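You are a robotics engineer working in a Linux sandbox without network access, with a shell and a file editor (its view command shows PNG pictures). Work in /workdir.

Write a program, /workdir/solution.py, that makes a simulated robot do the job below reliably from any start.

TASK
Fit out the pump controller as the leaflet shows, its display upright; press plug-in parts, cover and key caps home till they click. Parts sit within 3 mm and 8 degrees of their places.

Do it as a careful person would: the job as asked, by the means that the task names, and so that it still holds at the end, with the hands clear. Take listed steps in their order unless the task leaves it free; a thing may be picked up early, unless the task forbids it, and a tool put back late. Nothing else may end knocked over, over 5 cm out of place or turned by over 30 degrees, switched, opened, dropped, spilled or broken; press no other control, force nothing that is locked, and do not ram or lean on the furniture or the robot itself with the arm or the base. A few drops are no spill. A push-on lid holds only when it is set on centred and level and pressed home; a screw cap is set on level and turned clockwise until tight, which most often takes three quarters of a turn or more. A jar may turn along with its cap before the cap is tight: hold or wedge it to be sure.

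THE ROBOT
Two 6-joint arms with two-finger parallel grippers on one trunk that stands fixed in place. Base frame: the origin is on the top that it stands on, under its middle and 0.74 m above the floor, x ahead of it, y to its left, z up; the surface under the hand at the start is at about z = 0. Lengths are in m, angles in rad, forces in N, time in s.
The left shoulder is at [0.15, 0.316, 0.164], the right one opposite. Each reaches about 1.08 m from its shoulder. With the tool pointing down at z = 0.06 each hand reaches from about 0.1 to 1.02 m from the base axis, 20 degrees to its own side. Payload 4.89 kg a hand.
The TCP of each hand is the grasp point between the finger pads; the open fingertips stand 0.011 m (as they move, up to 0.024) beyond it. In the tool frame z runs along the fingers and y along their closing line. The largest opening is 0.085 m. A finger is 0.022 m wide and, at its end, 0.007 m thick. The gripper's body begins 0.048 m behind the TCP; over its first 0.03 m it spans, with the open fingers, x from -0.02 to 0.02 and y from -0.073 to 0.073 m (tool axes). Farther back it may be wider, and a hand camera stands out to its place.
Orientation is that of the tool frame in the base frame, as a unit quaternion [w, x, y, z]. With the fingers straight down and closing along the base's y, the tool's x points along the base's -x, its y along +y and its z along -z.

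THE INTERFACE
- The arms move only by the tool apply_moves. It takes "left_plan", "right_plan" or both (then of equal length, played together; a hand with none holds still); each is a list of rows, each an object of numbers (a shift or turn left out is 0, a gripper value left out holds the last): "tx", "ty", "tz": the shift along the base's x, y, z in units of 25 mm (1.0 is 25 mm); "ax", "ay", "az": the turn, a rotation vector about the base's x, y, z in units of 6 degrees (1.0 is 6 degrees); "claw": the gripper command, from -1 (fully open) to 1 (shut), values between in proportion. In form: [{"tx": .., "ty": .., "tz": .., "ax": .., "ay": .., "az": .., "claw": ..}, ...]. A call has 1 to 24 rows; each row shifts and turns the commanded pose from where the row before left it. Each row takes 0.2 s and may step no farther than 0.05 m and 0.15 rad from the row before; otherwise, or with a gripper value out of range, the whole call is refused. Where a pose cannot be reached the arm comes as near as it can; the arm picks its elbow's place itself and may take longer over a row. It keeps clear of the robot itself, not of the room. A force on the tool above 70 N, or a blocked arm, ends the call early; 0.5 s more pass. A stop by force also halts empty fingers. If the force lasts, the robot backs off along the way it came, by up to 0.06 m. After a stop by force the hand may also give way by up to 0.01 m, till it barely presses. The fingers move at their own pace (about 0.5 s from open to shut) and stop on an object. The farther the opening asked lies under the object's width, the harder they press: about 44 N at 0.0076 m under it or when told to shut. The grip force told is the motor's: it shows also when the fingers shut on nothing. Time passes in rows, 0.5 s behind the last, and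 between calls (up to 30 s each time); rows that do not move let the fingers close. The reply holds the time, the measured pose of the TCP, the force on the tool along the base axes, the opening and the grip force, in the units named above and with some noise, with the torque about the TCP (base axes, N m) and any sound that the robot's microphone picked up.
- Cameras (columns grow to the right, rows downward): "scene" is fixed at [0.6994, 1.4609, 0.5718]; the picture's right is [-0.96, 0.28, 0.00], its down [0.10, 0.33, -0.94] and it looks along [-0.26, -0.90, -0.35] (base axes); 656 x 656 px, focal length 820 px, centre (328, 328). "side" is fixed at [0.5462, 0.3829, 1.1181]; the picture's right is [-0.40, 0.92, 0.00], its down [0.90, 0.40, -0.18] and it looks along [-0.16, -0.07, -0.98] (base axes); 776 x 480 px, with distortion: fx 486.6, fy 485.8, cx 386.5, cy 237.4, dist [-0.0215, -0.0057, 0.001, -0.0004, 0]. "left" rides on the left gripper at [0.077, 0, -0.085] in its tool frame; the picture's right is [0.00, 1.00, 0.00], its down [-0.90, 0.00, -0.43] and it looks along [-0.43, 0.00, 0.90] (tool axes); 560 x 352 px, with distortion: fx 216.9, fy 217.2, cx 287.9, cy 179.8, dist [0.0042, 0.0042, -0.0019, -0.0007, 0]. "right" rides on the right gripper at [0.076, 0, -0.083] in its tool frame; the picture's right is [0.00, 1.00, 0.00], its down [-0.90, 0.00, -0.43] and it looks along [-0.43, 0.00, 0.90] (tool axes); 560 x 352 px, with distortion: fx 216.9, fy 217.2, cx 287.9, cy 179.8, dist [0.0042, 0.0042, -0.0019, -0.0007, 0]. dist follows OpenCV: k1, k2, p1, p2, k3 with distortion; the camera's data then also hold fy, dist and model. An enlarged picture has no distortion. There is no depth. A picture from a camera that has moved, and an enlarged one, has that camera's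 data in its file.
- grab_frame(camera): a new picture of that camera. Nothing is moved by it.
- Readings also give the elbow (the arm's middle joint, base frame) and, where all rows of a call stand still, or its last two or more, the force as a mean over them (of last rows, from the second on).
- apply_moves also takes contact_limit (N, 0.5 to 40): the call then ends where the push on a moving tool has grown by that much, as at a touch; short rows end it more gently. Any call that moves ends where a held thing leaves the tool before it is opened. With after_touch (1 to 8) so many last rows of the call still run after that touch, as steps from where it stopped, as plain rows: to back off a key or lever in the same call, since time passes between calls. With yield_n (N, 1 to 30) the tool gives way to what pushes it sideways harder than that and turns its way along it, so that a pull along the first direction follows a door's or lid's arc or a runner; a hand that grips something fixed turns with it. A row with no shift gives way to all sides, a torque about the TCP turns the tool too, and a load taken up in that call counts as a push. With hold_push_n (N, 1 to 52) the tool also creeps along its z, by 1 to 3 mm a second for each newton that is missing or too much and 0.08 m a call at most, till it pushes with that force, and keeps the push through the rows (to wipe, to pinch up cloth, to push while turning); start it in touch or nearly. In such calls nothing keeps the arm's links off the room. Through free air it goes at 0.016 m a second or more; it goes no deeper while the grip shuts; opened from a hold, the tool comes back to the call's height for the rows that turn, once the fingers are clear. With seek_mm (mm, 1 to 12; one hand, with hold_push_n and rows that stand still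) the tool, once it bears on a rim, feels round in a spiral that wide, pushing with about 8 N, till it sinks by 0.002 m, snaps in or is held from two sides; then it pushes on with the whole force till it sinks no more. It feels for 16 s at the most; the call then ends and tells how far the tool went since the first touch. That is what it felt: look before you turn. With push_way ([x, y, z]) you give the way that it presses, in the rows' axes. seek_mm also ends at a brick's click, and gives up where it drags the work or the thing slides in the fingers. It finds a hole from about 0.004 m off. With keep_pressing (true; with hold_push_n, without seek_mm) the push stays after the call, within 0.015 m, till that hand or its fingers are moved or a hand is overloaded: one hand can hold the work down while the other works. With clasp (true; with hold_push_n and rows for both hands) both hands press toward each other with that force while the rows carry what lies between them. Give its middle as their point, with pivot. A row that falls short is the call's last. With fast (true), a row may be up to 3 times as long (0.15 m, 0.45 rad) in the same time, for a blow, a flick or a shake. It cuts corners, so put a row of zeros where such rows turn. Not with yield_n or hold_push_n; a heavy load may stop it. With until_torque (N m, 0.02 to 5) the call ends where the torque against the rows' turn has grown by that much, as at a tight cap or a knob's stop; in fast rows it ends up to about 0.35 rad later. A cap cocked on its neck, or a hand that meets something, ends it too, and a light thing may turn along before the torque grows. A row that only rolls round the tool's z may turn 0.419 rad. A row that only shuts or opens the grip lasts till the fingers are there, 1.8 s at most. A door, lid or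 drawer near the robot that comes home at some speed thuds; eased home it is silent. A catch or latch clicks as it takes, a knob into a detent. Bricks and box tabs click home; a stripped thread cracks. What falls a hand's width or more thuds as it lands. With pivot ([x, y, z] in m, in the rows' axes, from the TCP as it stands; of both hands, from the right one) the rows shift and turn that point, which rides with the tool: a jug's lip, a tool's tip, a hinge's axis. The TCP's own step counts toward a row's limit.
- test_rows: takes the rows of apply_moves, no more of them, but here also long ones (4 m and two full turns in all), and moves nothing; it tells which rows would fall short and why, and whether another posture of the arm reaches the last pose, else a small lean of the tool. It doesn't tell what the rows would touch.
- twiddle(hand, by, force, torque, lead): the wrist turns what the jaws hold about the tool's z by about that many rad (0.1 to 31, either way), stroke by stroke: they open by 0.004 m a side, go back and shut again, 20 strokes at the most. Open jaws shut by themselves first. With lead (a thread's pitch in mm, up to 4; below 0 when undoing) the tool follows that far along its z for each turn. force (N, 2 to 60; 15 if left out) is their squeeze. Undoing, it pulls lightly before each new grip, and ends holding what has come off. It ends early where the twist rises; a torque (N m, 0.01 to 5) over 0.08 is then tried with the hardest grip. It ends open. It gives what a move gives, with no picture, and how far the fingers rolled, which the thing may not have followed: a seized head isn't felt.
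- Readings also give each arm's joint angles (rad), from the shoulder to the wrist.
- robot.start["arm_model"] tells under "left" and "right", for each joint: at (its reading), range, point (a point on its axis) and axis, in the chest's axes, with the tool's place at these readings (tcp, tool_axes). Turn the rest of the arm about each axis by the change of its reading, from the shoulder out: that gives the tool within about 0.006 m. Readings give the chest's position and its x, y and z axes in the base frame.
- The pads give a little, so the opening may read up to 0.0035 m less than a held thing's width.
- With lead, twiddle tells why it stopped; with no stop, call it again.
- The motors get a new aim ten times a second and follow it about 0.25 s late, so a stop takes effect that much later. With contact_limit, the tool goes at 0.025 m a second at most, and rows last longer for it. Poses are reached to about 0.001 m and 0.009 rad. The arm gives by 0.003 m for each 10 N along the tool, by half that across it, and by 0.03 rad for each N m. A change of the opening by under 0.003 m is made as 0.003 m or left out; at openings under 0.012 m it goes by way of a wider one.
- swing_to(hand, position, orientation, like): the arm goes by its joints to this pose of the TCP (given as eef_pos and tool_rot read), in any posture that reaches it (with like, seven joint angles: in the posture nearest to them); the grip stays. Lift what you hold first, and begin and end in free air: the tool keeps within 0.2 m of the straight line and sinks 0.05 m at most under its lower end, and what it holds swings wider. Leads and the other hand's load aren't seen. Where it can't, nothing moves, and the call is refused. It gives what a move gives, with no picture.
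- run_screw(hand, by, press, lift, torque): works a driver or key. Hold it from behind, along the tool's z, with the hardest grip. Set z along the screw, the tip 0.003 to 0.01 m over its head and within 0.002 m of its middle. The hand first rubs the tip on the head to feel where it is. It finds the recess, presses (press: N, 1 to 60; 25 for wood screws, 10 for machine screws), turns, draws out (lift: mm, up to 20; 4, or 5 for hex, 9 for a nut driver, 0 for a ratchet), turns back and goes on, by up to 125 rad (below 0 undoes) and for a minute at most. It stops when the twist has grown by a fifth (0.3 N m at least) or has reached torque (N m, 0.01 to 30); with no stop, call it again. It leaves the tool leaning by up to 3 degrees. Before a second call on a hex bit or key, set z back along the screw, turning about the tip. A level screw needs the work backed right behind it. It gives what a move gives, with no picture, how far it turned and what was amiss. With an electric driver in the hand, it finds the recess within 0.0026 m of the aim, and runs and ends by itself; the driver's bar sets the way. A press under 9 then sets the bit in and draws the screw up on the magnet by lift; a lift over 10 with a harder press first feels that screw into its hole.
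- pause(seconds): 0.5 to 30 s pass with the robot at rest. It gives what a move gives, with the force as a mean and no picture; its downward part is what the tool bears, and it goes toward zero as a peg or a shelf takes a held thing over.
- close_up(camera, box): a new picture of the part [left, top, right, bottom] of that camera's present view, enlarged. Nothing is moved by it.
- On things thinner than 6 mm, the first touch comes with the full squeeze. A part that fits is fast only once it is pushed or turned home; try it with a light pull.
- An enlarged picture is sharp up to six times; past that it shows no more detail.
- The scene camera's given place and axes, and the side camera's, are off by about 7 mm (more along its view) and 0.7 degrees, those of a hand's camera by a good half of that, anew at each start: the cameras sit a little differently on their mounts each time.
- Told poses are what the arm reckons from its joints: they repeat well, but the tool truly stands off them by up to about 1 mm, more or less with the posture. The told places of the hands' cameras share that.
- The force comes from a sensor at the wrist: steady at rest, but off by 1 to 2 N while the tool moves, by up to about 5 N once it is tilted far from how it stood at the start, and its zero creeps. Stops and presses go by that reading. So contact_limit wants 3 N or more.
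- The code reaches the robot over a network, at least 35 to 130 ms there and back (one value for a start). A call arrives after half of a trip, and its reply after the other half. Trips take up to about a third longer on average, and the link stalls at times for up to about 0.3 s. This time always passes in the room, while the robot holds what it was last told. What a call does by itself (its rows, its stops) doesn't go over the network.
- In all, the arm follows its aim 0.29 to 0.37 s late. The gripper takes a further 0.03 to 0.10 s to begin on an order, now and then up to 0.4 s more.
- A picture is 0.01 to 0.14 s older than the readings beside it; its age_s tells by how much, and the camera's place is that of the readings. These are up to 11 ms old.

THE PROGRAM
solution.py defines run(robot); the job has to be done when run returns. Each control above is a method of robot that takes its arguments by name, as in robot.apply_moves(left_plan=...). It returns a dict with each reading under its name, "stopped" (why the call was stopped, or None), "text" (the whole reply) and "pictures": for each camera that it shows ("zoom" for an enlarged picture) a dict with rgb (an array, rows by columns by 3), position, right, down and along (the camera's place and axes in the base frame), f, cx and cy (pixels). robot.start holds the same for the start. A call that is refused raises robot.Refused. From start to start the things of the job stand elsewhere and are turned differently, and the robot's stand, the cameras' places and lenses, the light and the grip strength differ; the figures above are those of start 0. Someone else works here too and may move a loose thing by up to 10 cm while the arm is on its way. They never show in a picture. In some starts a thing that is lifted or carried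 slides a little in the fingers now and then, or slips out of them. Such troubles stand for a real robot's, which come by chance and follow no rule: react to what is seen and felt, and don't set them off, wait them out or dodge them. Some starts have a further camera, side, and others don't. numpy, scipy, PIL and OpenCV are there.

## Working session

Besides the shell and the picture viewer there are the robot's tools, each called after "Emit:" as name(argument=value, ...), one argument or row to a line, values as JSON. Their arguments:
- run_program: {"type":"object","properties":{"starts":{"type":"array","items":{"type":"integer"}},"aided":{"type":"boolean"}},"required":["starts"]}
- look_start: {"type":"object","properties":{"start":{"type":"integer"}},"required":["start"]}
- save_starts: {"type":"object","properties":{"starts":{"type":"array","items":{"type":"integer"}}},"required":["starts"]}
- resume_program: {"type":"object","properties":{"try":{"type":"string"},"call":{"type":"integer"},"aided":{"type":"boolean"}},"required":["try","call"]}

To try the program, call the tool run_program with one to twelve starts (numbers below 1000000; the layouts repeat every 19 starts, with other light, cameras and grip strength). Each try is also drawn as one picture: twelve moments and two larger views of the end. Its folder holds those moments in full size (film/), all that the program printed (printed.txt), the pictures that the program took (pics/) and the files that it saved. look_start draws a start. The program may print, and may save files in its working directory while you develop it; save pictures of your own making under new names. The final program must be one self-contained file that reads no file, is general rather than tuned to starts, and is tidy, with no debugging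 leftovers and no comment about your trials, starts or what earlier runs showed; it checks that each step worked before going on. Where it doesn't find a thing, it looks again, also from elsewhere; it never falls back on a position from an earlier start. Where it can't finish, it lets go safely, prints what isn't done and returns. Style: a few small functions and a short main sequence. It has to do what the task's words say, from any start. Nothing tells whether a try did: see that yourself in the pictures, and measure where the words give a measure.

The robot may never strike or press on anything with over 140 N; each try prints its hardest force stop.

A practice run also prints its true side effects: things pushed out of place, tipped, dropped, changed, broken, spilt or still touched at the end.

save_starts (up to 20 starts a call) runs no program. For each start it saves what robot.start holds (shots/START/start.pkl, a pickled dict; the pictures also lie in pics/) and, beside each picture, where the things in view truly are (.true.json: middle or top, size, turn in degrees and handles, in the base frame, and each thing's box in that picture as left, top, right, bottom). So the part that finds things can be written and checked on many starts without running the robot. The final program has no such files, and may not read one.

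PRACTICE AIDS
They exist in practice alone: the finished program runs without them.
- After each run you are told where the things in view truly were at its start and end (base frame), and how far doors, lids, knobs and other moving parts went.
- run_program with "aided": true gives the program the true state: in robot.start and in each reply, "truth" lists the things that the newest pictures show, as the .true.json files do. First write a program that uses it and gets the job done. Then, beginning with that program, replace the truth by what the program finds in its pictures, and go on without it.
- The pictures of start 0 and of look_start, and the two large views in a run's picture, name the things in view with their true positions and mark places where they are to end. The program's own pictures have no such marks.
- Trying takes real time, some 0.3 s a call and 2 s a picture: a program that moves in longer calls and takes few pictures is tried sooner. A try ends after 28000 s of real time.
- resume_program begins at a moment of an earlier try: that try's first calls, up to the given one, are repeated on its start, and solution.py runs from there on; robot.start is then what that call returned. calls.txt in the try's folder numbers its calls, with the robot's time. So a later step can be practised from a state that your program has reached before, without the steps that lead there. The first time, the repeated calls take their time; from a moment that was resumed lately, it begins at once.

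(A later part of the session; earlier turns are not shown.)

```bash
cd /workdir && cat src/d_arm.py src/e_bench.py
```

```text
# ---------------------------------------------------------------- the arms

DOWN = turn(Y, 180)
CAMERA_BODY = np.array([80, 0, -97])  # in the tool's frame


class Mishap(Exception):
    """A step did not go as planned; another try may."""


def fingertip(opening):
    """How far the fingertips stand beyond the TCP."""
    return np.sqrt(57.5 ** 2 - (opening / 2 - 5.7) ** 2) - 33


def gripper(opening):
    tip = fingertip(opening)
    solids = [block(0, 0, 39, 124 + opening / 4, -80, tip - 52), rod(0, 0, 80, -200, -72), block(-45, 0, 22, 34, -112, -72)]
    for side, (width, thickness, back, front) in product((-1, 1), [(22, 7, 38, 0), (16, 12, 38, 7), (30, 26, 55, 36)]):
        solids.append(block(0, side * (opening + thickness) / 2, width, thickness, tip - back, tip - front))
    return Shape(solids)


@cache
def gripper_skin(opening):
    return gripper(opening).skin(15)


class Camera:
    """A hand camera: its told place on the tool, the correction to that, and the mat's colour in its pictures."""

    def __init__(self, picture, tool):
        self.lens, self.on_tool, self.mount = picture, inv(tool) @ camera_pose(picture), np.eye(4)
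        self.mat, self.is_calibrated = None, False


class Arm:
    """One arm: its readings, where its links lie for a pose of the tool, and its moves."""

    UPPER, FORE, SHOULDER, OFFSET, KNUCKLE, WRIST = 425, 392, 138, 134, 100, 242
    RADII = np.array([75, 64] + [62] * 5 + [58] + [46] * 6 + [46] * 4 + [22])
    NEAR_BASE = 7  # so many of these balls make up the base and the upper arm

    def __init__(self, robot, side):
        self.robot, self.side, self.sense = robot, side, 1 if side == "left" else -1
        self.base = 1000 * np.add(robot.start["arm_model"][side]["point"][0], robot.start["chest position"])
        self.read(robot.start)
        self.camera = Camera(robot.start["pictures"][side], self.pose)
        self.aim = self.pose  # the commanded pose
        self.held = None  # pose of the part in the fingers, in the tool's frame

    def read(self, reply):
        w, x, y, z = reply[f"{self.side}_tool_rot"]
        self.pose = frame(1000 * np.array(reply[f"{self.side}_eef_pos"]), Rotation.from_quat([x, y, z, w]).as_matrix())
        self.opening = 1000 * reply[f"{self.side}_width"]
        self.heard_click = any(sound in str(reply.get("heard")) for sound in ("snap", "click"))

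    def bearing(self, point):
        return np.degrees(np.arctan2(point[1] - self.base[1], point[0] - self.base[0]))

    def stance(self, bearing, radius, height):
        """The tool pointing down at that place round the arm's base, its camera toward the base."""
        return shift(*self.base[:2], height) @ turn(Z, bearing) @ shift(x=radius) @ DOWN

    def plane(self, positions, pointing):
        """For tool positions and directions: the wrist's middle, the normal of the arm's plane, the wrist's axis."""
        wrist = positions - self.WRIST * pointing
        out = wrist - self.base
        heading = np.arctan2(out[:, 1], out[:, 0]) + self.sense * np.arcsin(
            self.OFFSET / np.maximum(norm(out[:, :2], axis=1), self.OFFSET))
        normal = Y * np.cos(heading)[:, None] - X * np.sin(heading)[:, None]
        return wrist, normal, unit(np.cross(pointing, normal))

    def rolls(self, tools):
        """The last joint's angle."""
        axis = self.plane(tools[:, :3, 3], tools[:, :3, 2])[2]
        return np.degrees(np.arctan2((axis * tools[:, :3, 1]).sum(1), -(axis * tools[:, :3, 0]).sum(1)))

    def links(self, tools):
        """Centres of the balls that stand for the links, and whether the joints allow each pose."""
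        wrist, normal, axis = self.plane(tools[:, :3, 3], tools[:, :3, 2])
        aside, knuckle = -self.sense * normal, wrist - self.KNUCKLE * axis
        end = knuckle - self.OFFSET * aside - self.base
        span = norm(end, axis=1, keepdims=True)
        along = (self.UPPER ** 2 - self.FORE ** 2 + span ** 2) / (2 * span)
        rise = np.sqrt(np.maximum(self.UPPER ** 2 - along ** 2, 0))
        elbow, base = self.base + (along * end + rise * np.cross(end, normal)) / span, self.base + 0 * end
        balls = [base * (1, 1, 0.3), base, *(np.linspace(base, elbow, 5) + self.SHOULDER * aside),
                 *np.linspace(elbow, base + end, 7), *np.linspace(base + end, knuckle, 3)[1:], wrist,
                 wrist + 60 * tools[:, :3, 2], (tools @ [*CAMERA_BODY, 1])[:, :3]]
        allowed = (span[:, 0] > 150) & (span[:, 0] < self.UPPER + self.FORE - 15) & (np.abs(self.rolls(tools)) < 168)
        return np.stack(balls, 1), allowed & (norm((wrist - self.base)[:, :2], axis=1) > self.OFFSET + 30)

    def distance(self, points, tool=None):
        """How far the points are from this arm and its hand."""
        tool = self.pose if tool is None else tool
        balls = np.vstack([self.links(tool[None])[0][0], place(tool, np.outer([-110, -50, 0], Z))])
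        return (cdist(points.reshape(-1, 3), balls) - [*self.RADII, 55, 75, 50]).min(1).reshape(points.shape[:-1])

    def room(self, tools, opening, obstacles, spare=0, load=np.empty((0, 3))):
        """For each pose, the least gap from the arm, its hand and its load to the obstacles, margins taken off."""
        tools, skin = np.array(tools), gripper_skin(round(opening))
        margins = np.maximum(np.clip(0.12 * (fingertip(opening) - skin[:, 2]), 1, 10), spare)
        margins = np.concatenate([margins, np.full(len(load), spare), self.RADII[self.NEAR_BASE:] + 10])
        hand = np.vstack([skin, load]) @ tools[:, :3, :3].transpose(0, 2, 1) + tools[:, None, :3, 3]
        balls, allowed = self.links(tools)
        points = np.concatenate([hand, balls[:, self.NEAR_BASE:]], axis=1)
        gaps = np.min([points[..., 2]] + [obstacle.distance(points) for obstacle in obstacles], axis=0) - margins
        front = np.concatenate([hand[:, ::5], balls[:, -1:]], axis=1)
        own = norm(front[:, :, None] - balls[:, None, :-5], axis=3) - self.RADII[:-5] - 25
        return np.where(allowed, np.minimum(gaps.min(1), own.min((1, 2))), -np.inf)

    def swing(self, a, b):
        """Poses from a to b that go round the arm's base and roll the wrist within its range."""
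        ends = np.array([a, b])
        out = ends[:, :3, 3] - self.base
        ends = np.column_stack([np.arctan2(out[:, 1], out[:, 0]), norm(out[:, :2], axis=1), ends[:, 2, 3],
                                np.radians(self.rolls(ends)), ends[:, :3, 2]])

        def poses(count):
            bearing, radius, height, roll, *pointing = np.linspace(*ends, count + 1).T[..., None]
            positions = self.base * (1, 1, 0) + radius * (X * np.cos(bearing) + Y * np.sin(bearing)) + height * Z
            pointing = unit(np.hstack(pointing))
            back = -self.plane(positions, pointing)[2]
            sideways = back * np.cos(roll) + np.cross(pointing, back) * np.sin(roll)
            return [frame(p, np.column_stack([x, np.cross(z, x), z])) for p, x, z in zip(positions, sideways, pointing)]

        steps = [step_between(*pair) for pair in pairwise(poses(4))]
        return poses(int(4 * max(max(norm(move) / 44, norm(spin) / 7.5) for move, spin in steps)) + 1)[1:]

    def crossing(self, start, end, room, by):
        """The lowest clear way from start to end: up, across (by one of the given poses if need be), down."""
        lowest, squeezed = max(start[2, 3], end[2, 3]), min(room([start])[0] - 1, 0)
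        heights = [lowest] + [height for height in (80, 120, 170, 260, 380) if height > lowest + 20]
        for via, height in product([[], *([pose] for pose in by)], heights):
            corners = [shift(z=height - pose[2, 3]) @ pose for pose in (start, *via, end)]
            up, down = line(start, corners[0]), line(corners[-1], end)
            if room(up).min() > squeezed and room(down).min() > 0 and room(corners, spare=12).min() > 0:
                across = [pose for pair in pairwise(corners) for pose in self.swing(*pair)]
                if room(across, spare=12).min() > 0:
                    return up + across + down

    def route(self, start, end, room, by):
        """A clear way from start to end, with a slant at both ends if they lie in tight places."""
        def way_out(tool):
            ways = [line(tool, frame(aside) @ tool, 12) for aside in ring(70 * Z, 130, 12)]
            return max(ways, key=lambda way: (min(room(way).min(), 0), room(way[-1:])[0]))

        if room([end])[0] <= 0:
            return None
        if way := self.crossing(start, end, room, by):
            return way
        out, back = way_out(start), way_out(end)[::-1]
        way = room(out + back).min() > min(room([start])[0], 0) and self.crossing(out[-1], back[0], room, by)
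        return out[3::4] + way + back[::4] + [end] if way else None

    def rows(self, poses):
        steps = [step_between(*pair) for pair in pairwise([self.aim, *poses])]
        return [dict(zip(("tx", "ty", "tz", "ax", "ay", "az"), np.round([*move / 25, *spin / 6], 5).tolist()))
                for move, spin in steps]

    def accepts(self, poses):
        """Whether the robot itself finds that it can go through these poses."""
        picked = [poses[k] for k in np.unique(np.linspace(0, len(poses) - 1, 24).round().astype(int))]
        return not self.robot.test_rows(**{f"{self.side}_plan": self.rows(picked)}).get(f"{self.side} hand would fall short")

    def send(self, poses, claw=(), **options):
        """Play one row for each pose; tells why they were stopped, if they were."""
        for first in range(0, len(poses), 24):
            rows = [row | dict(claw) for row in self.rows(poses[first:first + 24])]
            try:
                reply = self.robot.apply_moves(**{f"{self.side}_plan": rows}, **options)
            except self.robot.Refused as refusal:
                raise Mishap(str(refusal)) from refusal
            self.read(reply)
            self.aim = self.pose if reply["stopped"] else poses[first:first + 24][-1]
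            if reply["stopped"]:
                return reply["stopped"]

    def follow(self, poses):
        """Go through the poses, and make up for what is missing at the last one."""
        for _ in range(2):
            poses = [pose for pair in pairwise([self.aim, *poses]) for pose in line(*pair, 49, 8.5)]
            if stop := self.send(poses + poses[-1:]):
                raise Mishap(stop)
            if is_near(self.pose, poses[-1], 3, 1.5):
                return
            self.aim, poses = self.pose, poses[-1:]
        raise Mishap("the arm fell short")

    def feel(self, goal, force, pace=4):
        """Go straight toward the goal until something is touched; tells whether it was."""
        return bool(self.send(line(self.aim, goal, pace), contact_limit=force))

    def press(self, force, **options):
        """Push along the fingers with that force; tells whether something clicked."""
        self.send([self.aim] * 10, hold_push_n=force, **options)
        return self.heard_click

    def grip(self, opening):
        self.send([self.aim], claw={"claw": float(np.clip(1 - opening / 42.5, -1, 1))})


# ---------------------------------------------------------------- finding things

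OPEN = 85
SURE = 0.75  # likeness at which a thing counts as seen


class Bench:
    """What the robot knows of its workplace. The arm that does the fitting comes first."""

    def __init__(self, robot):
        self.robot, self.arms = robot, [Arm(robot, "left"), Arm(robot, "right")]
        self.housing, self.furnishings, self.parts = housing(), furnishings(), parts_in_order()
        self.things = [self.housing, *self.furnishings, *self.parts]
        self.mast, self.wall = Thing("mast", MAST, pose=np.eye(4)), Thing("wall", BACK_WALL)

    def known(self, but=None):
        return [thing for thing in (self.mast, self.wall, *self.things) if thing.pose is not None and thing is not but]

    def other(self, arm):
        return self.arms[1 - self.arms.index(arm)]

    def obstacles(self, arm, but=None):
        return self.known(but) + [self.other(arm)]

    def sight(self, arm, tool):
        """What the arm's camera takes in with the tool at that pose."""
        blinds = [(gripper(arm.opening), tool)] + [(ARM_BASE, shift(*each.base[:2])) for each in self.arms]
        blinds += [(thing.shape, thing.pose) for thing in self.known()]
        return Sight(arm.camera, tool @ arm.camera.on_tool, arm.camera.lens, blinds)

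    def landmark(self):
        """What shows where the housing is: itself, or its cover once that is on."""
        return next((part for part in self.parts if part.name == "cover" and part.is_fitted), self.housing)

    def put_housing(self, pose):
        for thing in [self.housing, self.wall] + [part for part in self.parts if part.is_fitted]:
            thing.pose = levelled(pose) @ thing.seat

    def look(self, arm, point=None, span=np.inf):
        """A picture with the point in its middle, about span high there; the whole view if none is given."""
        box = self.sight(arm, arm.pose).box(np.zeros(3) if point is None else point, span)
        picture = self.robot.close_up(camera=arm.side, box=box)["pictures"]["zoom"]
        arm.pose = camera_pose(picture) @ inv(arm.camera.on_tool)
        view = View(arm.camera, picture, self.sight(arm, arm.pose).blinds)
        if arm.camera.mat is None:
            arm.camera.mat = view.mat_colour()
        return view

    def way(self, arm, goal, opening, part=None):
        """A clear way to the goal that the robot accepts, if there is one; part is what the hand carries."""
        load = place(arm.held, part.shape.skin(part.shape.size.max() / 8)) if part else np.empty((0, 3))
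        by = [arm.stance(arm.bearing(point), 420, 0) for point in (arm.pose[:3, 3], goal[:3, 3], 400 * X)]
        way = arm.route(arm.pose, goal, partial(arm.room, opening=opening, obstacles=self.obstacles(arm, part), load=load), by)
        return way if way and arm.accepts(way) else None

    def go(self, arm, goal, part=None):
        """Bring the hand to the goal, if there is a clear way; tells whether there was."""
        way = self.way(arm, goal, arm.opening, part)
        if way:
            arm.follow(way)
        return bool(way)


def make_way(bench, arm, places):
    """Fold the arm up where it least hinders the other from working at these places."""
    lanes = np.linspace(bench.other(arm).base, places, 5) * (1, 1, 0)
    lanes = np.vstack([lanes + height * Z for height in (100, 300, 500)])
    stances = [arm.stance(bearing, 330, 400) for bearing in range(-135, 136, 15)]
    stances = [tool for tool in stances if arm.room([tool], OPEN, bench.obstacles(arm), 60)[0] > 0]
    for stance in sorted(stances, key=lambda tool: np.exp(-arm.distance(lanes, tool) / 80).sum()):
        if bench.go(arm, stance):
            return


def lookouts(arm, point, distance):
    """Four poses over the point, or as near as the arm comes, with the wrist rolled by quarter turns."""
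    stance = arm.stance(arm.bearing(point), np.clip(norm((point - arm.base)[:2]), 300, 800), point[2] + distance)
    poses = [stance @ turn(Z, roll - 15 * arm.sense) for roll in (-135, -45, 45, 135)]
    return sorted(poses, key=lambda pose: abs(np.diff(arm.rolls(np.array([arm.pose, pose])))[0]))


def on_top(bench, view, spots):
    """Where the lines of sight to these spots come down on the housing, a holder or the cover."""
    rays = np.linspace(view.eye, spots, 200, axis=1)
    supports = [thing for thing in bench.known() if 100 < thing.shape.size.max() < 300]
    is_close = np.min([thing.distance(rays) for thing in supports], axis=0) < 4
    return rays[np.arange(len(rays)), is_close.argmax(1)][is_close.any(1)]


def identify(bench, arm, things, spot, level, rests, slack):
    """Give its pose to the one of these things that is seen at the spot, if any is."""
    view = bench.look(arm, spot, max(thing.span for thing in things))
    found = [(*recognise(view, thing, spot, thing.span / 6, [shift(z=level) @ rest for rest in thing.rests[:rests]], slack),
              thing) for thing in things]
    pose, score, thing = max(found, key=score_of)
    if score > SURE:
        thing.pose = pose


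def scan(bench, arm, things, rests=2, slack=RESTING, raised=False):
    """Look for those of the things that are missing, from where the hand is; raised, on top of others too."""
    wide = bench.look(arm)
    for thing in sorted((thing for thing in things if thing.pose is None), key=lambda thing: -thing.shape.size.prod()):
        wide.blinds = bench.sight(arm, arm.pose).blinds
        spots = likely_spots(wide, thing) if thing.pose is None else np.empty((0, 3))
        is_bare = wide.shows(wide.at_height(spots, 3))
        places = [(spot, 0) for spot in spots[is_bare][:4]]
        places += [(spot, spot[2] - 6) for spot in on_top(bench, wide, spots[~is_bare])[:4]] if raised else []
        for spot, level in places:
            rivals = [other for other in things if other.pose is None and set(other.colours) & set(thing.colours)
                      and 0.5 < other.span / thing.span < 2]
            if thing.pose is None:
                identify(bench, arm, rivals, spot, level, rests, slack)


def look_for(bench, arm, things, centre, stops=16, **options):
    """Scan from over the centre, then from places round it, until none of the things is missing."""
    centre = centre * (1, 1, 0)
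    stands = lookouts(arm, centre, 300)
    stands += [lookouts(arm, point, 300)[k] for k in (0, 2) for point in ring(centre, 230, 6)]
    for stand in stands[:stops]:
        if any(thing.pose is None for thing in things) and bench.go(arm, stand):
            scan(bench, arm, things, **options)


def find_housing(bench):
    for arm in bench.arms:
        arm.grip(0)
        arm.follow([shift(z=400 - arm.pose[2, 3]) @ arm.pose])
        bench.go(arm, arm.stance(arm.bearing(arm.pose[:3, 3]), 360, 400))
    for roll, arm in product((0, 90, -90), bench.arms):
        if bench.go(arm, arm.stance(arm.bearing(arm.pose[:3, 3]), 360, 400) @ turn(Z, roll)):
            scan(bench, arm, [bench.housing], slack=LEVEL)
        if bench.housing.pose is not None:
            return bench.put_housing(bench.housing.pose)
    raise Mishap("the housing is nowhere to be seen")


def solve_mount(told, seen):
    """The camera's mount with which the housing's poses in the camera, at these told poses of it, agree best."""
    corners = np.array(list(product((-50, 50), (-35, 35), [30])))

    def misfit(guess):
        cameras = told @ frame(guess[:3]) @ turn(guess[3:6])
        points = np.array([place(pose, corners) for pose in cameras @ seen])
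        errors = points - place(levelled(told[0] @ seen[0]) @ shift(*guess[6:8]) @ turn(Z, guess[8]), corners)
        sight = unit(points - cameras[:, None, :3, 3])
        errors -= 0.7 * sight * (errors * sight).sum(2, keepdims=True)
        return np.append(errors, guess[:6] * np.repeat([0.08, 0.8], 3))

    best = least_squares(misfit, np.zeros(9), loss="soft_l1", f_scale=0.4).x
    return frame(best[:3]) @ turn(best[3:6])


def calibrate(bench, arm):
    """Correct the hand camera's mount, so that the housing is seen in one place from near and far on all sides."""
    mark, told, seen = bench.landmark(), [], []
    for distance, aside in ((190, 70), (65, 0)):
        for k, stand in enumerate(lookouts(arm, mark.centre(), distance)):
            if not bench.go(arm, stand @ shift(y=aside * (-1) ** k)):
                continue
            view = bench.look(arm, mark.centre(), 190)
            pose, score = recognise(view, mark, mark.centre(), 25, [mark.seat], LEVEL)
            if score > SURE:
                told.append(view.told)
                seen.append(inv(view.pose) @ fit([view], mark.shape, pose, LEVEL, 1.5) @ inv(mark.seat))
                arm.camera.mount = solve_mount(np.array(told), np.array(seen))
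                bench.put_housing(view.pose @ seen[-1])
    if len(seen) < 3:
        raise Mishap("the housing is not seen well enough")
    arm.camera.mat, arm.camera.is_calibrated = bench.look(arm).mat_colour(), True


def survey(bench):
    """Find the housing, give the work to the nearer arm, and find all that lies about."""
    find_housing(bench)
    centre = bench.housing.centre()
    bench.arms.sort(key=lambda arm: norm(arm.base - centre))
    make_way(bench, bench.arms[1], ring(centre, 350, 12))
    calibrate(bench, bench.arms[0])
    bench.furnishings[0].headings = heading_of(bench.housing.pose) + np.arange(-30, 31, 2.5)  # the leaflet faces the work
    look_for(bench, bench.arms[0], bench.furnishings, centre)
    look_for(bench, bench.arms[0], bench.parts, centre, stops=10)
    look_for(bench, bench.arms[0], bench.parts, centre, stops=4, slack=LOOSE, raised=True)


def meeting_point(views, points):
    """Where the views' lines of sight through these points come nearest to each other."""
    sights = [unit(point - view.eye) for view, point in zip(views, points)]
    squeezes = [np.eye(3) - 0.999 * np.outer(sight, sight) for sight in sights]
    return np.linalg.solve(sum(squeezes), sum(squeeze @ point for squeeze, point in zip(squeezes, points)))


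def close_views(bench, arm, part):
    """Up to two near pictures of the part's place from different sides."""
    views, centre = [], part.centre()
    arm.grip(0)
    for aside, height in [(0, 60), (0, 130), (80, 80), (150, 120), (0, 260), (200, 260)]:
        for stand in (pose @ shift(x=25) for point in ring(centre, aside, 8 if aside else 1)
                      for pose in lookouts(arm, point, height)):
            sight = bench.sight(arm, stand)
            is_new = all(unit(sight.eye - centre) @ unit(view.eye - centre) < np.cos(np.radians(30)) for view in views)
            if is_new and sight.shows(sight.edges(part.shape, part.pose)[0], part.shape).mean() > 0.6 and bench.go(arm, stand):
                views.append(bench.look(arm, centre, part.span))
            if len(views) == 2:
                return views
    return views


def triangulate(views, part, rest):
    """The pose that suits all the views best, beginning from that rest, and how well it does."""
    shape = part.shape
    found = [recognise(view, part, part.centre(), part.span / 6, [rest], LOOSE)[0] for view in views]
    middle = meeting_point(views, [place(pose, shape.middle) for pose in found])
    guesses = [frame(middle - place(pose, shape.middle)) @ pose for pose in found]
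    poses = [oriented(views, part, fit(views, shape, guess, LOOSE, 3)) for guess in guesses]
    return max(((pose, np.mean([likeness(view, part, pose) for view in views])) for pose in poses), key=score_of)


def locate(bench, arm, part):
    """Measure the part's pose from close by; tells whether it is still about where it was."""
    views = close_views(bench, arm, part)
    if len(views) < 2:
        return True
    pose, score = triangulate(views, part, shift(*-part.centre()[:2]) @ part.pose)
    if score < 0.9:
        pose, score = max([(pose, score)] + [triangulate(views, part, rest) for rest in part.rests], key=score_of)
    if score < SURE:
        return False
    rest, middle = part.nearest_rest(pose), frame(part.shape.middle)
    flat = levelled(pose @ inv(rest)) @ rest
    part.pose = flat if is_near(flat @ middle, pose @ middle, 2.5, 5) else pose
    return True
```

```bash
cd /workdir && cat src/f_job.py
```

```text
# ---------------------------------------------------------------- choosing grips and places

BACK = 45  # how far behind its grip the hand stops for a last look
LIFT = 25
STEEPEST = 56  # how far the hand may lean
LEANS = (10, 0, -10, 20, -20, 28, -28, 35, -35, 44, -44)  # from halfway between a part's two upward ways

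Grip = namedtuple("Grip", "hand width opening")  # hand: the tool's pose in the part's frame


def grip_at(tips, closing, pointing, width, gap):
    axes = np.column_stack([np.cross(closing, pointing), closing, pointing])
    return Grip(frame(tips - fingertip(width) * pointing, axes), width, width + gap)


def top_grips(part, pose, gap):
    """The grips by which the part is pressed in, if it stands on its foot."""
    return [grip_at(part.hold * Z, heading[:3, 0], -Z, part.jaw, gap) for heading in part.turns if pose[2, 2] > 0.9]


def side_grips(part, pose, rest, gap, aside):
    """The grips by which the part can be taken at that pose and put down in that rest, the least leaning first."""
    shape, ups, rests = part.shape, np.array([pose[2, :3], rest[2, :3]]), (part.nearest_rest(pose), rest)
    across = [heading[:3, 1] for heading in part.turns[:len(part.turns) // 2]] if part.is_round else [Y, X]
    for lean, closing, side in product(LEANS, across + [Z], (1, -1)):
        width = shape.size[0] if part.is_round and closing[2] == 0 else shape.size @ np.abs(closing)
        down = -ups.sum(0) + closing * (ups.sum(0) @ closing)
        if np.abs(ups @ closing).max() > 0.15 or norm(down) < 1 or width + gap > OPEN:
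            continue
        pointing = turn(side * closing, lean)[:3, :3] @ unit(down)
        tips = shape.middle + 5 * pointing + aside * np.cross(closing, pointing)
        for up, each in zip(ups, rests):
            tips = tips + up * max(2 + 11 * norm(np.cross(up, pointing)) - place(each, tips)[2], 0)
        grip = grip_at(tips, side * closing, pointing, width, gap)
        if all(-tool[2, 2] > np.cos(np.radians(STEEPEST)) and place(tool, CAMERA_BODY)[2] > 33 for tool in rests @ grip.hand):
            yield grip


def onward_rests(part, pose):
    """The rests that are a quarter turn nearer to standing on its foot."""
    return part.rests[:1] if pose[2, 2] > -0.7 else part.lying


def hand_room(bench, arm, part, tool, opening):
    """The least gap round the hand at that pose and on its way in along the fingers."""
    tools = [tool @ shift(z=-distance) for distance in np.linspace(0, BACK, 4)] + [shift(z=LIFT) @ tool]
    return arm.room(tools, opening, bench.known(part)).min()


def can_take(bench, arm, part, grip):
    tool = part.pose @ grip.hand
    return hand_room(bench, arm, part, tool, grip.opening) > 0 and all(
        bench.way(arm, goal, grip.opening) for goal in (tool @ shift(z=-BACK), shift(z=LIFT) @ tool))


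def is_handy(bench, part, pose):
    """Whether the fitting arm could go on with the part if it lay at that pose, with room to spare."""
    arm = bench.arms[0]
    home = arm.stance(arm.bearing(bench.housing.centre()), 420, 200)
    grips = top_grips(part, pose, 25) or (
        grip for rest in onward_rests(part, pose) for grip in side_grips(part, pose, rest, 25, 0))
    for grip in grips:
        tool, room = pose @ grip.hand, partial(arm.room, opening=grip.opening, obstacles=bench.known(part))
        nearby = [frame(aside) @ tool for aside in ring(Z, 8, 4)]
        if (room(nearby).min() > 0 and hand_room(bench, arm, part, tool, grip.opening) > 0
                and arm.crossing(home, tool @ shift(z=-BACK), room, [])):
            return True
    return False


def wrist_strain(arm, tool):
    return abs(arm.rolls(tool[None])[0]) / 180


def seating_plan(bench, arm, part):
    """A grip from above and the seated pose to go with it, with the most room for the fingers at the seat."""
    options = {}
    for gap in (12, 5):
        for grip, twin in product(top_grips(part, part.pose, gap), part.twins):
            at_seat = (part.seat @ twin @ grip.hand).round(3)
            key = (at_seat + 0.0).tobytes()
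            if key not in options:
                options[key] = hand_room(bench, arm, part, bench.housing.pose @ at_seat, part.jaw + 5), []
            options[key][1].append((grip, part.seat @ twin))
    for room, plans in sorted(options.values(), key=lambda option: -min(option[0], 3)):
        plans.sort(key=lambda plan: wrist_strain(arm, part.pose @ plan[0].hand) - plan[0].opening)
        for grip, seat in plans if room > -1 else ():
            if can_take(bench, arm, part, grip):
                return grip, seat
    return None


def carrying_plan(bench, arm, part):
    """A grip and the rest in which the part is put down with it; nearer to upright if that can be."""
    for rests in (onward_rests(part, part.pose), [part.nearest_rest(part.pose)], part.lying):
        for (gap, aside), rest in product([(12, 0), (5, 0), (5, 6), (5, -6)], rests):
            grips = top_grips(part, part.pose, gap) if rest[2, 2] > 0.9 and not aside else []
            for grip in (*grips, *side_grips(part, part.pose, rest, gap, aside)):
                if can_take(bench, arm, part, grip):
                    return grip, rest
    return None


def free_spots(bench, arm, part):
    """Places on bare mat within the fitting arm's reach, the roomiest and nearest first."""
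    centre = bench.housing.centre() * (1, 1, 0)
    spots = np.array([spot for radius in range(130, 400, 30) for spot in ring(centre, radius, 36)])
    gaps = np.min([thing.distance(spots + 5 * Z) for thing in bench.obstacles(arm, part)], axis=0)
    gaps -= norm(part.shape.size) / 2
    reach = norm((spots - bench.arms[0].base)[:, :2], axis=1)
    costs = norm(spots - centre, axis=1) + norm(spots - arm.pose[:3, 3], axis=1) / 2 - 3 * np.minimum(gaps, 60)
    costs += np.random.default_rng().uniform(0, 30, len(spots))
    usable = (gaps > 20) & (reach > 330) & (reach < 720) & (spots[:, 0] > 100)
    return spots[usable][np.argsort(costs[usable])][:60]


def free_places(bench, arm, part, rest):
    """Poses in that rest at which the held part can be put down and taken further."""
    for spot in free_spots(bench, arm, part):
        poses = [frame(spot) @ turn(Z, heading) @ rest for heading in range(0, 360, 30)]
        for pose in sorted(poses, key=lambda pose: wrist_strain(arm, pose @ inv(arm.held))):
            if hand_room(bench, arm, part, shift(z=2) @ pose @ inv(arm.held), arm.opening + 30) > 0 and is_handy(bench, part, pose):
                yield pose


# ---------------------------------------------------------------- handling parts

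def take(bench, arm, part, grip):
    """Check the part from just behind the grip, close the fingers on it and lift it."""
    if not bench.go(arm, part.pose @ grip.hand @ shift(z=-BACK)):
        raise Mishap("there is no clear way to it")
    arm.grip(grip.opening)
    view = bench.look(arm, part.centre(), part.span)
    seen = fit([view], part.shape, part.pose, RESTING / (3, 3, 1, 1, 1, 2), 3)
    part.pose = oriented([view], part, seen)
    if part.pose is not seen or agreement(view, part.shape, seen, 0.15) < 0.6:
        raise Mishap("it does not lie as expected")
    tool = part.pose @ grip.hand
    arm.follow([tool @ shift(z=10 - BACK)])
    if arm.feel(tool, 5):
        raise Mishap("the fingers met something")
    arm.grip(0)
    if abs(arm.opening - grip.width) > 3.5:
        arm.grip(grip.opening)
        raise Mishap("the fingers missed it")
    arm.held = inv(arm.pose) @ part.pose
    arm.held[1, 3] -= place(arm.held, part.shape.middle)[1]
    arm.follow([shift(z=LIFT) @ arm.pose])


def check_hold(bench, arm, part):
    """See how far the part has sunk or swung in the fingers; tells whether it was seen there."""
    if arm.opening < 4:
        raise Mishap("it has slipped out")
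    view = bench.look(arm, place(arm.pose @ arm.held, part.shape.middle), part.span)
    part.pose, tips, found = arm.pose @ arm.held, arm.pose @ shift(z=fingertip(arm.opening) - 4), []
    for sunk, swung in product((0, 3, 7, -5, -10), (0, 12, -12)):
        guess = shift(z=-sunk) @ tips @ turn(Y, swung) @ inv(tips) @ part.pose
        pose = fit([view], part.shape, guess, HELD * (1, 1, 1, 1 if swung else 0.03, 1, 1), 3, view.pose[:3, :3])
        doubt = 0.02 * norm(place(pose, part.shape.middle) - place(guess, part.shape.middle)) + 0.03 * bool(sunk) + 0.1 * bool(swung)
        found.append((pose, agreement(view, part.shape, pose, 0.1) - doubt))
    pose, score = max(found, key=score_of)
    if score > 0.6:
        part.pose, arm.held = pose, inv(arm.pose) @ pose
    return score > 0.6


def let_go(arm, part, gap):
    part.pose, arm.held = arm.pose @ arm.held, None
    arm.grip(arm.opening + gap)
    arm.follow([arm.pose @ shift(z=-BACK)])


def put_down(bench, arm, part, rest):
    """Set the held part down by feel on a free place."""
    for pose in islice(free_places(bench, arm, part, rest), 40):
        if bench.go(arm, shift(z=LIFT) @ pose @ inv(arm.held), part):
            break
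    else:
        raise Mishap("there is no room to put it down")
    check_hold(bench, arm, part)
    tool = pose @ inv(arm.held)
    arm.follow([shift(z=LIFT - 5) @ tool])
    if arm.feel(shift(z=9) @ tool, 4) or not arm.feel(shift(z=-14) @ tool, 3, pace=1):
        raise Mishap("it did not come down on the mat")
    let_go(arm, part, 12)


def measure_housing(bench, arm):
    """Bring the housing's pose up to date, since it has play in its jig."""
    mark = bench.landmark()
    view = bench.look(arm, mark.centre(), 170)
    bench.put_housing(fit([view], mark.shape, mark.pose, np.array([1, 1, 0.3, 0.1, 0.1, 0.5]), 2) @ inv(mark.seat))


def entry_height(bench, part, seat):
    """How far over its seat the part is clear of the housing and all that is in it."""
    skin = place(bench.housing.pose @ seat, part.shape.skin(part.shape.size.max() / 15))
    return next(rise for rise in range(100)
                if min(thing.distance(skin + rise * Z).min() for thing in bench.known(part)) > 0.5)


def standing_proud(bench, arm, part, seat):
    """How far the picture shows the part over its seat; None if it is not in its socket."""
    measure_housing(bench, arm)
    part.pose = bench.housing.pose @ seat
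    view = bench.look(arm, part.centre(), part.span)
    poses = [fit([view], part.shape, shift(z=rise) @ part.pose, np.array([0.15, 0.15, 3, 0.5, 0.5, 0.5]), 2) for rise in (0, 4, 8)]
    pose = max(poses, key=lambda pose: agreement(view, part.shape, pose, 0.1))
    return pose[2, 3] - seat[2, 3] if agreement(view, part.shape, pose, 0.1) > 0.6 else None


def line_up(bench, arm, part, seat):
    """Bring the held part to just over the mouth of its seat; gives the tool's pose for the part seated."""
    entry = entry_height(bench, part, seat)
    if not bench.go(arm, shift(z=entry + 14) @ bench.housing.pose @ seat @ inv(arm.held), part):
        raise Mishap("there is no clear way to its seat")
    is_seen = check_hold(bench, arm, part)
    if not is_seen or arm.held[2, 2] > -0.99 or fingertip(arm.opening) - place(arm.held, part.shape.high * Z)[2] < 3:
        raise Mishap("it has slid in the fingers")
    measure_housing(bench, arm)
    tool = bench.housing.pose @ seat @ inv(arm.held)
    for rise in (6, 2):
        arm.follow([shift(z=entry + rise) @ tool])
    return tool


def push_in(bench, arm, part, seat):
    """Feel the held part into its seat and press; tells whether it clicked."""
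    for _ in range(3):
        arm.feel(line_up(bench, arm, part, seat), 5, pace=2)
        if arm.heard_click or arm.press(33 if part.clicks else 10, seek_mm=3):
            return True
        if check_hold(bench, arm, part) and part.pose[2, 3] < seat[2, 3] + 2:
            return False
        arm.follow([shift(z=LIFT) @ arm.pose])
    raise Mishap("it does not go into its seat")


def press_on_top(bench, arm, part):
    """Press the part down with the shut fingertips."""
    arm.grip(0)
    top = frame(place(part.pose, part.shape.high * Z) + fingertip(0) * Z, arm.pose[:3, :3])
    arm.follow([shift(z=10) @ top])
    arm.feel(shift(z=-4) @ top, 5, pace=2)
    arm.press(45)
    arm.follow([shift(z=20) @ top])


def press_in(bench, arm, part, seat):
    """Press the held part home, let go, and see that it sits there."""
    has_clicked = push_in(bench, arm, part, seat)
    let_go(arm, part, 5)
    if part.clicks and not has_clicked:
        press_on_top(bench, arm, part)
    proud = standing_proud(bench, arm, part, seat)
    if not has_clicked and (proud is None or proud > 2):
        raise Mishap("it is not home")
    part.is_fitted = True


# ---------------------------------------------------------------- the job

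def take_over(bench, arm, places):
    """Get this arm ready to work at these places, with the other out of its way."""
    make_way(bench, bench.other(arm), places)
    if not arm.camera.is_calibrated:
        calibrate(bench, arm)


def find(bench, part):
    """Measure where the part is; if it is not where it was, search near there, then everywhere with both hands."""
    fitter, helper = bench.arms
    centre = bench.housing.centre()
    last = centre if part.pose is None else part.centre()
    if part.pose is not None and locate(bench, fitter, part):
        return
    alike = [other for other in bench.parts if not other.is_fitted and set(other.colours) & set(part.colours)]
    for arm, things, place_to_look, stops in [(fitter, [part], last, 4), (fitter, alike, centre, 16), (helper, alike, centre, 16)]:
        for thing in things:
            thing.pose = None
        if arm is helper:
            take_over(bench, helper, ring(centre, 350, 12))
        look_for(bench, arm, things, place_to_look, stops, rests=6, slack=LOOSE, raised=True)
        if arm is helper:
            take_over(bench, fitter, ring(centre, 350, 12))
        if part.pose is not None and locate(bench, fitter, part):
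            return
    part.pose = None
    raise Mishap("it is nowhere to be seen")


def move_over(bench, part):
    """Put the part down on a free place, upright if that can be; the second arm fetches what the first cannot."""
    arm = bench.arms[0]
    plan = carrying_plan(bench, arm, part)
    if not plan:
        arm = bench.arms[1]
        take_over(bench, arm, [part.centre(), bench.housing.centre()])
        plan = locate(bench, arm, part) and carrying_plan(bench, arm, part)
    if not plan:
        raise Mishap("neither hand can get at it")
    take(bench, arm, part, plan[0])
    put_down(bench, arm, part, plan[1])
    if arm is not bench.arms[0]:
        take_over(bench, bench.arms[0], ring(bench.housing.centre(), 350, 12))


def free_hands(bench, part):
    """After a mishap: back off, put down what is still held, and give the room back to the fitting arm."""
    for arm in bench.arms:
        if arm.held is not None and arm.opening < 4:
            part.pose, arm.held = arm.pose @ arm.held, None
        if arm.held is None and arm.pose[2, 3] < 130:
            arm.follow([arm.pose @ shift(z=-BACK)])
        elif arm.held is not None:
            arm.follow([shift(z=LIFT) @ arm.pose])
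            check_hold(bench, arm, part)
            put_down(bench, arm, part, part.nearest_rest(part.pose))
    take_over(bench, bench.arms[0], ring(bench.housing.centre(), 350, 12))


def fit_part(bench, part):
    arm = bench.arms[0]
    for _ in range(5):
        find(bench, part)
        plan = seating_plan(bench, arm, part)
        if plan:
            take(bench, arm, part, plan[0])
            return press_in(bench, arm, part, plan[1])
        move_over(bench, part)
    raise Mishap("it cannot be taken from above")


def persist(bench, part, tries=8):
    """Fit the part, beginning afresh after each mishap."""
    for count in range(tries):
        try:
            if count:
                free_hands(bench, part)
            return fit_part(bench, part)
        except Mishap as mishap:
            print(f"{part.name}: {mishap}")
    free_hands(bench, part)
    raise Mishap(f"the {part.name} could not be fitted")


def withdraw(bench):
    """Let go of whatever is still held and take both hands clear."""
    for arm in bench.arms:
        with suppress(Mishap):
            if arm.held is not None:
                arm.feel(shift(z=-arm.pose[2, 3]) @ arm.pose, 4)
                arm.grip(arm.opening + 12)
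            arm.follow([shift(z=max(150 - arm.pose[2, 3], 0)) @ arm.pose])


def run(robot):
    bench = Bench(robot)
    try:
        survey(bench)
        for part in bench.parts:
            persist(bench, part)
    except Mishap as mishap:
        print(f"Stopped: {mishap}. Not done: {', '.join(part.name for part in bench.parts if not part.is_fitted)}.")
    withdraw(bench)
```

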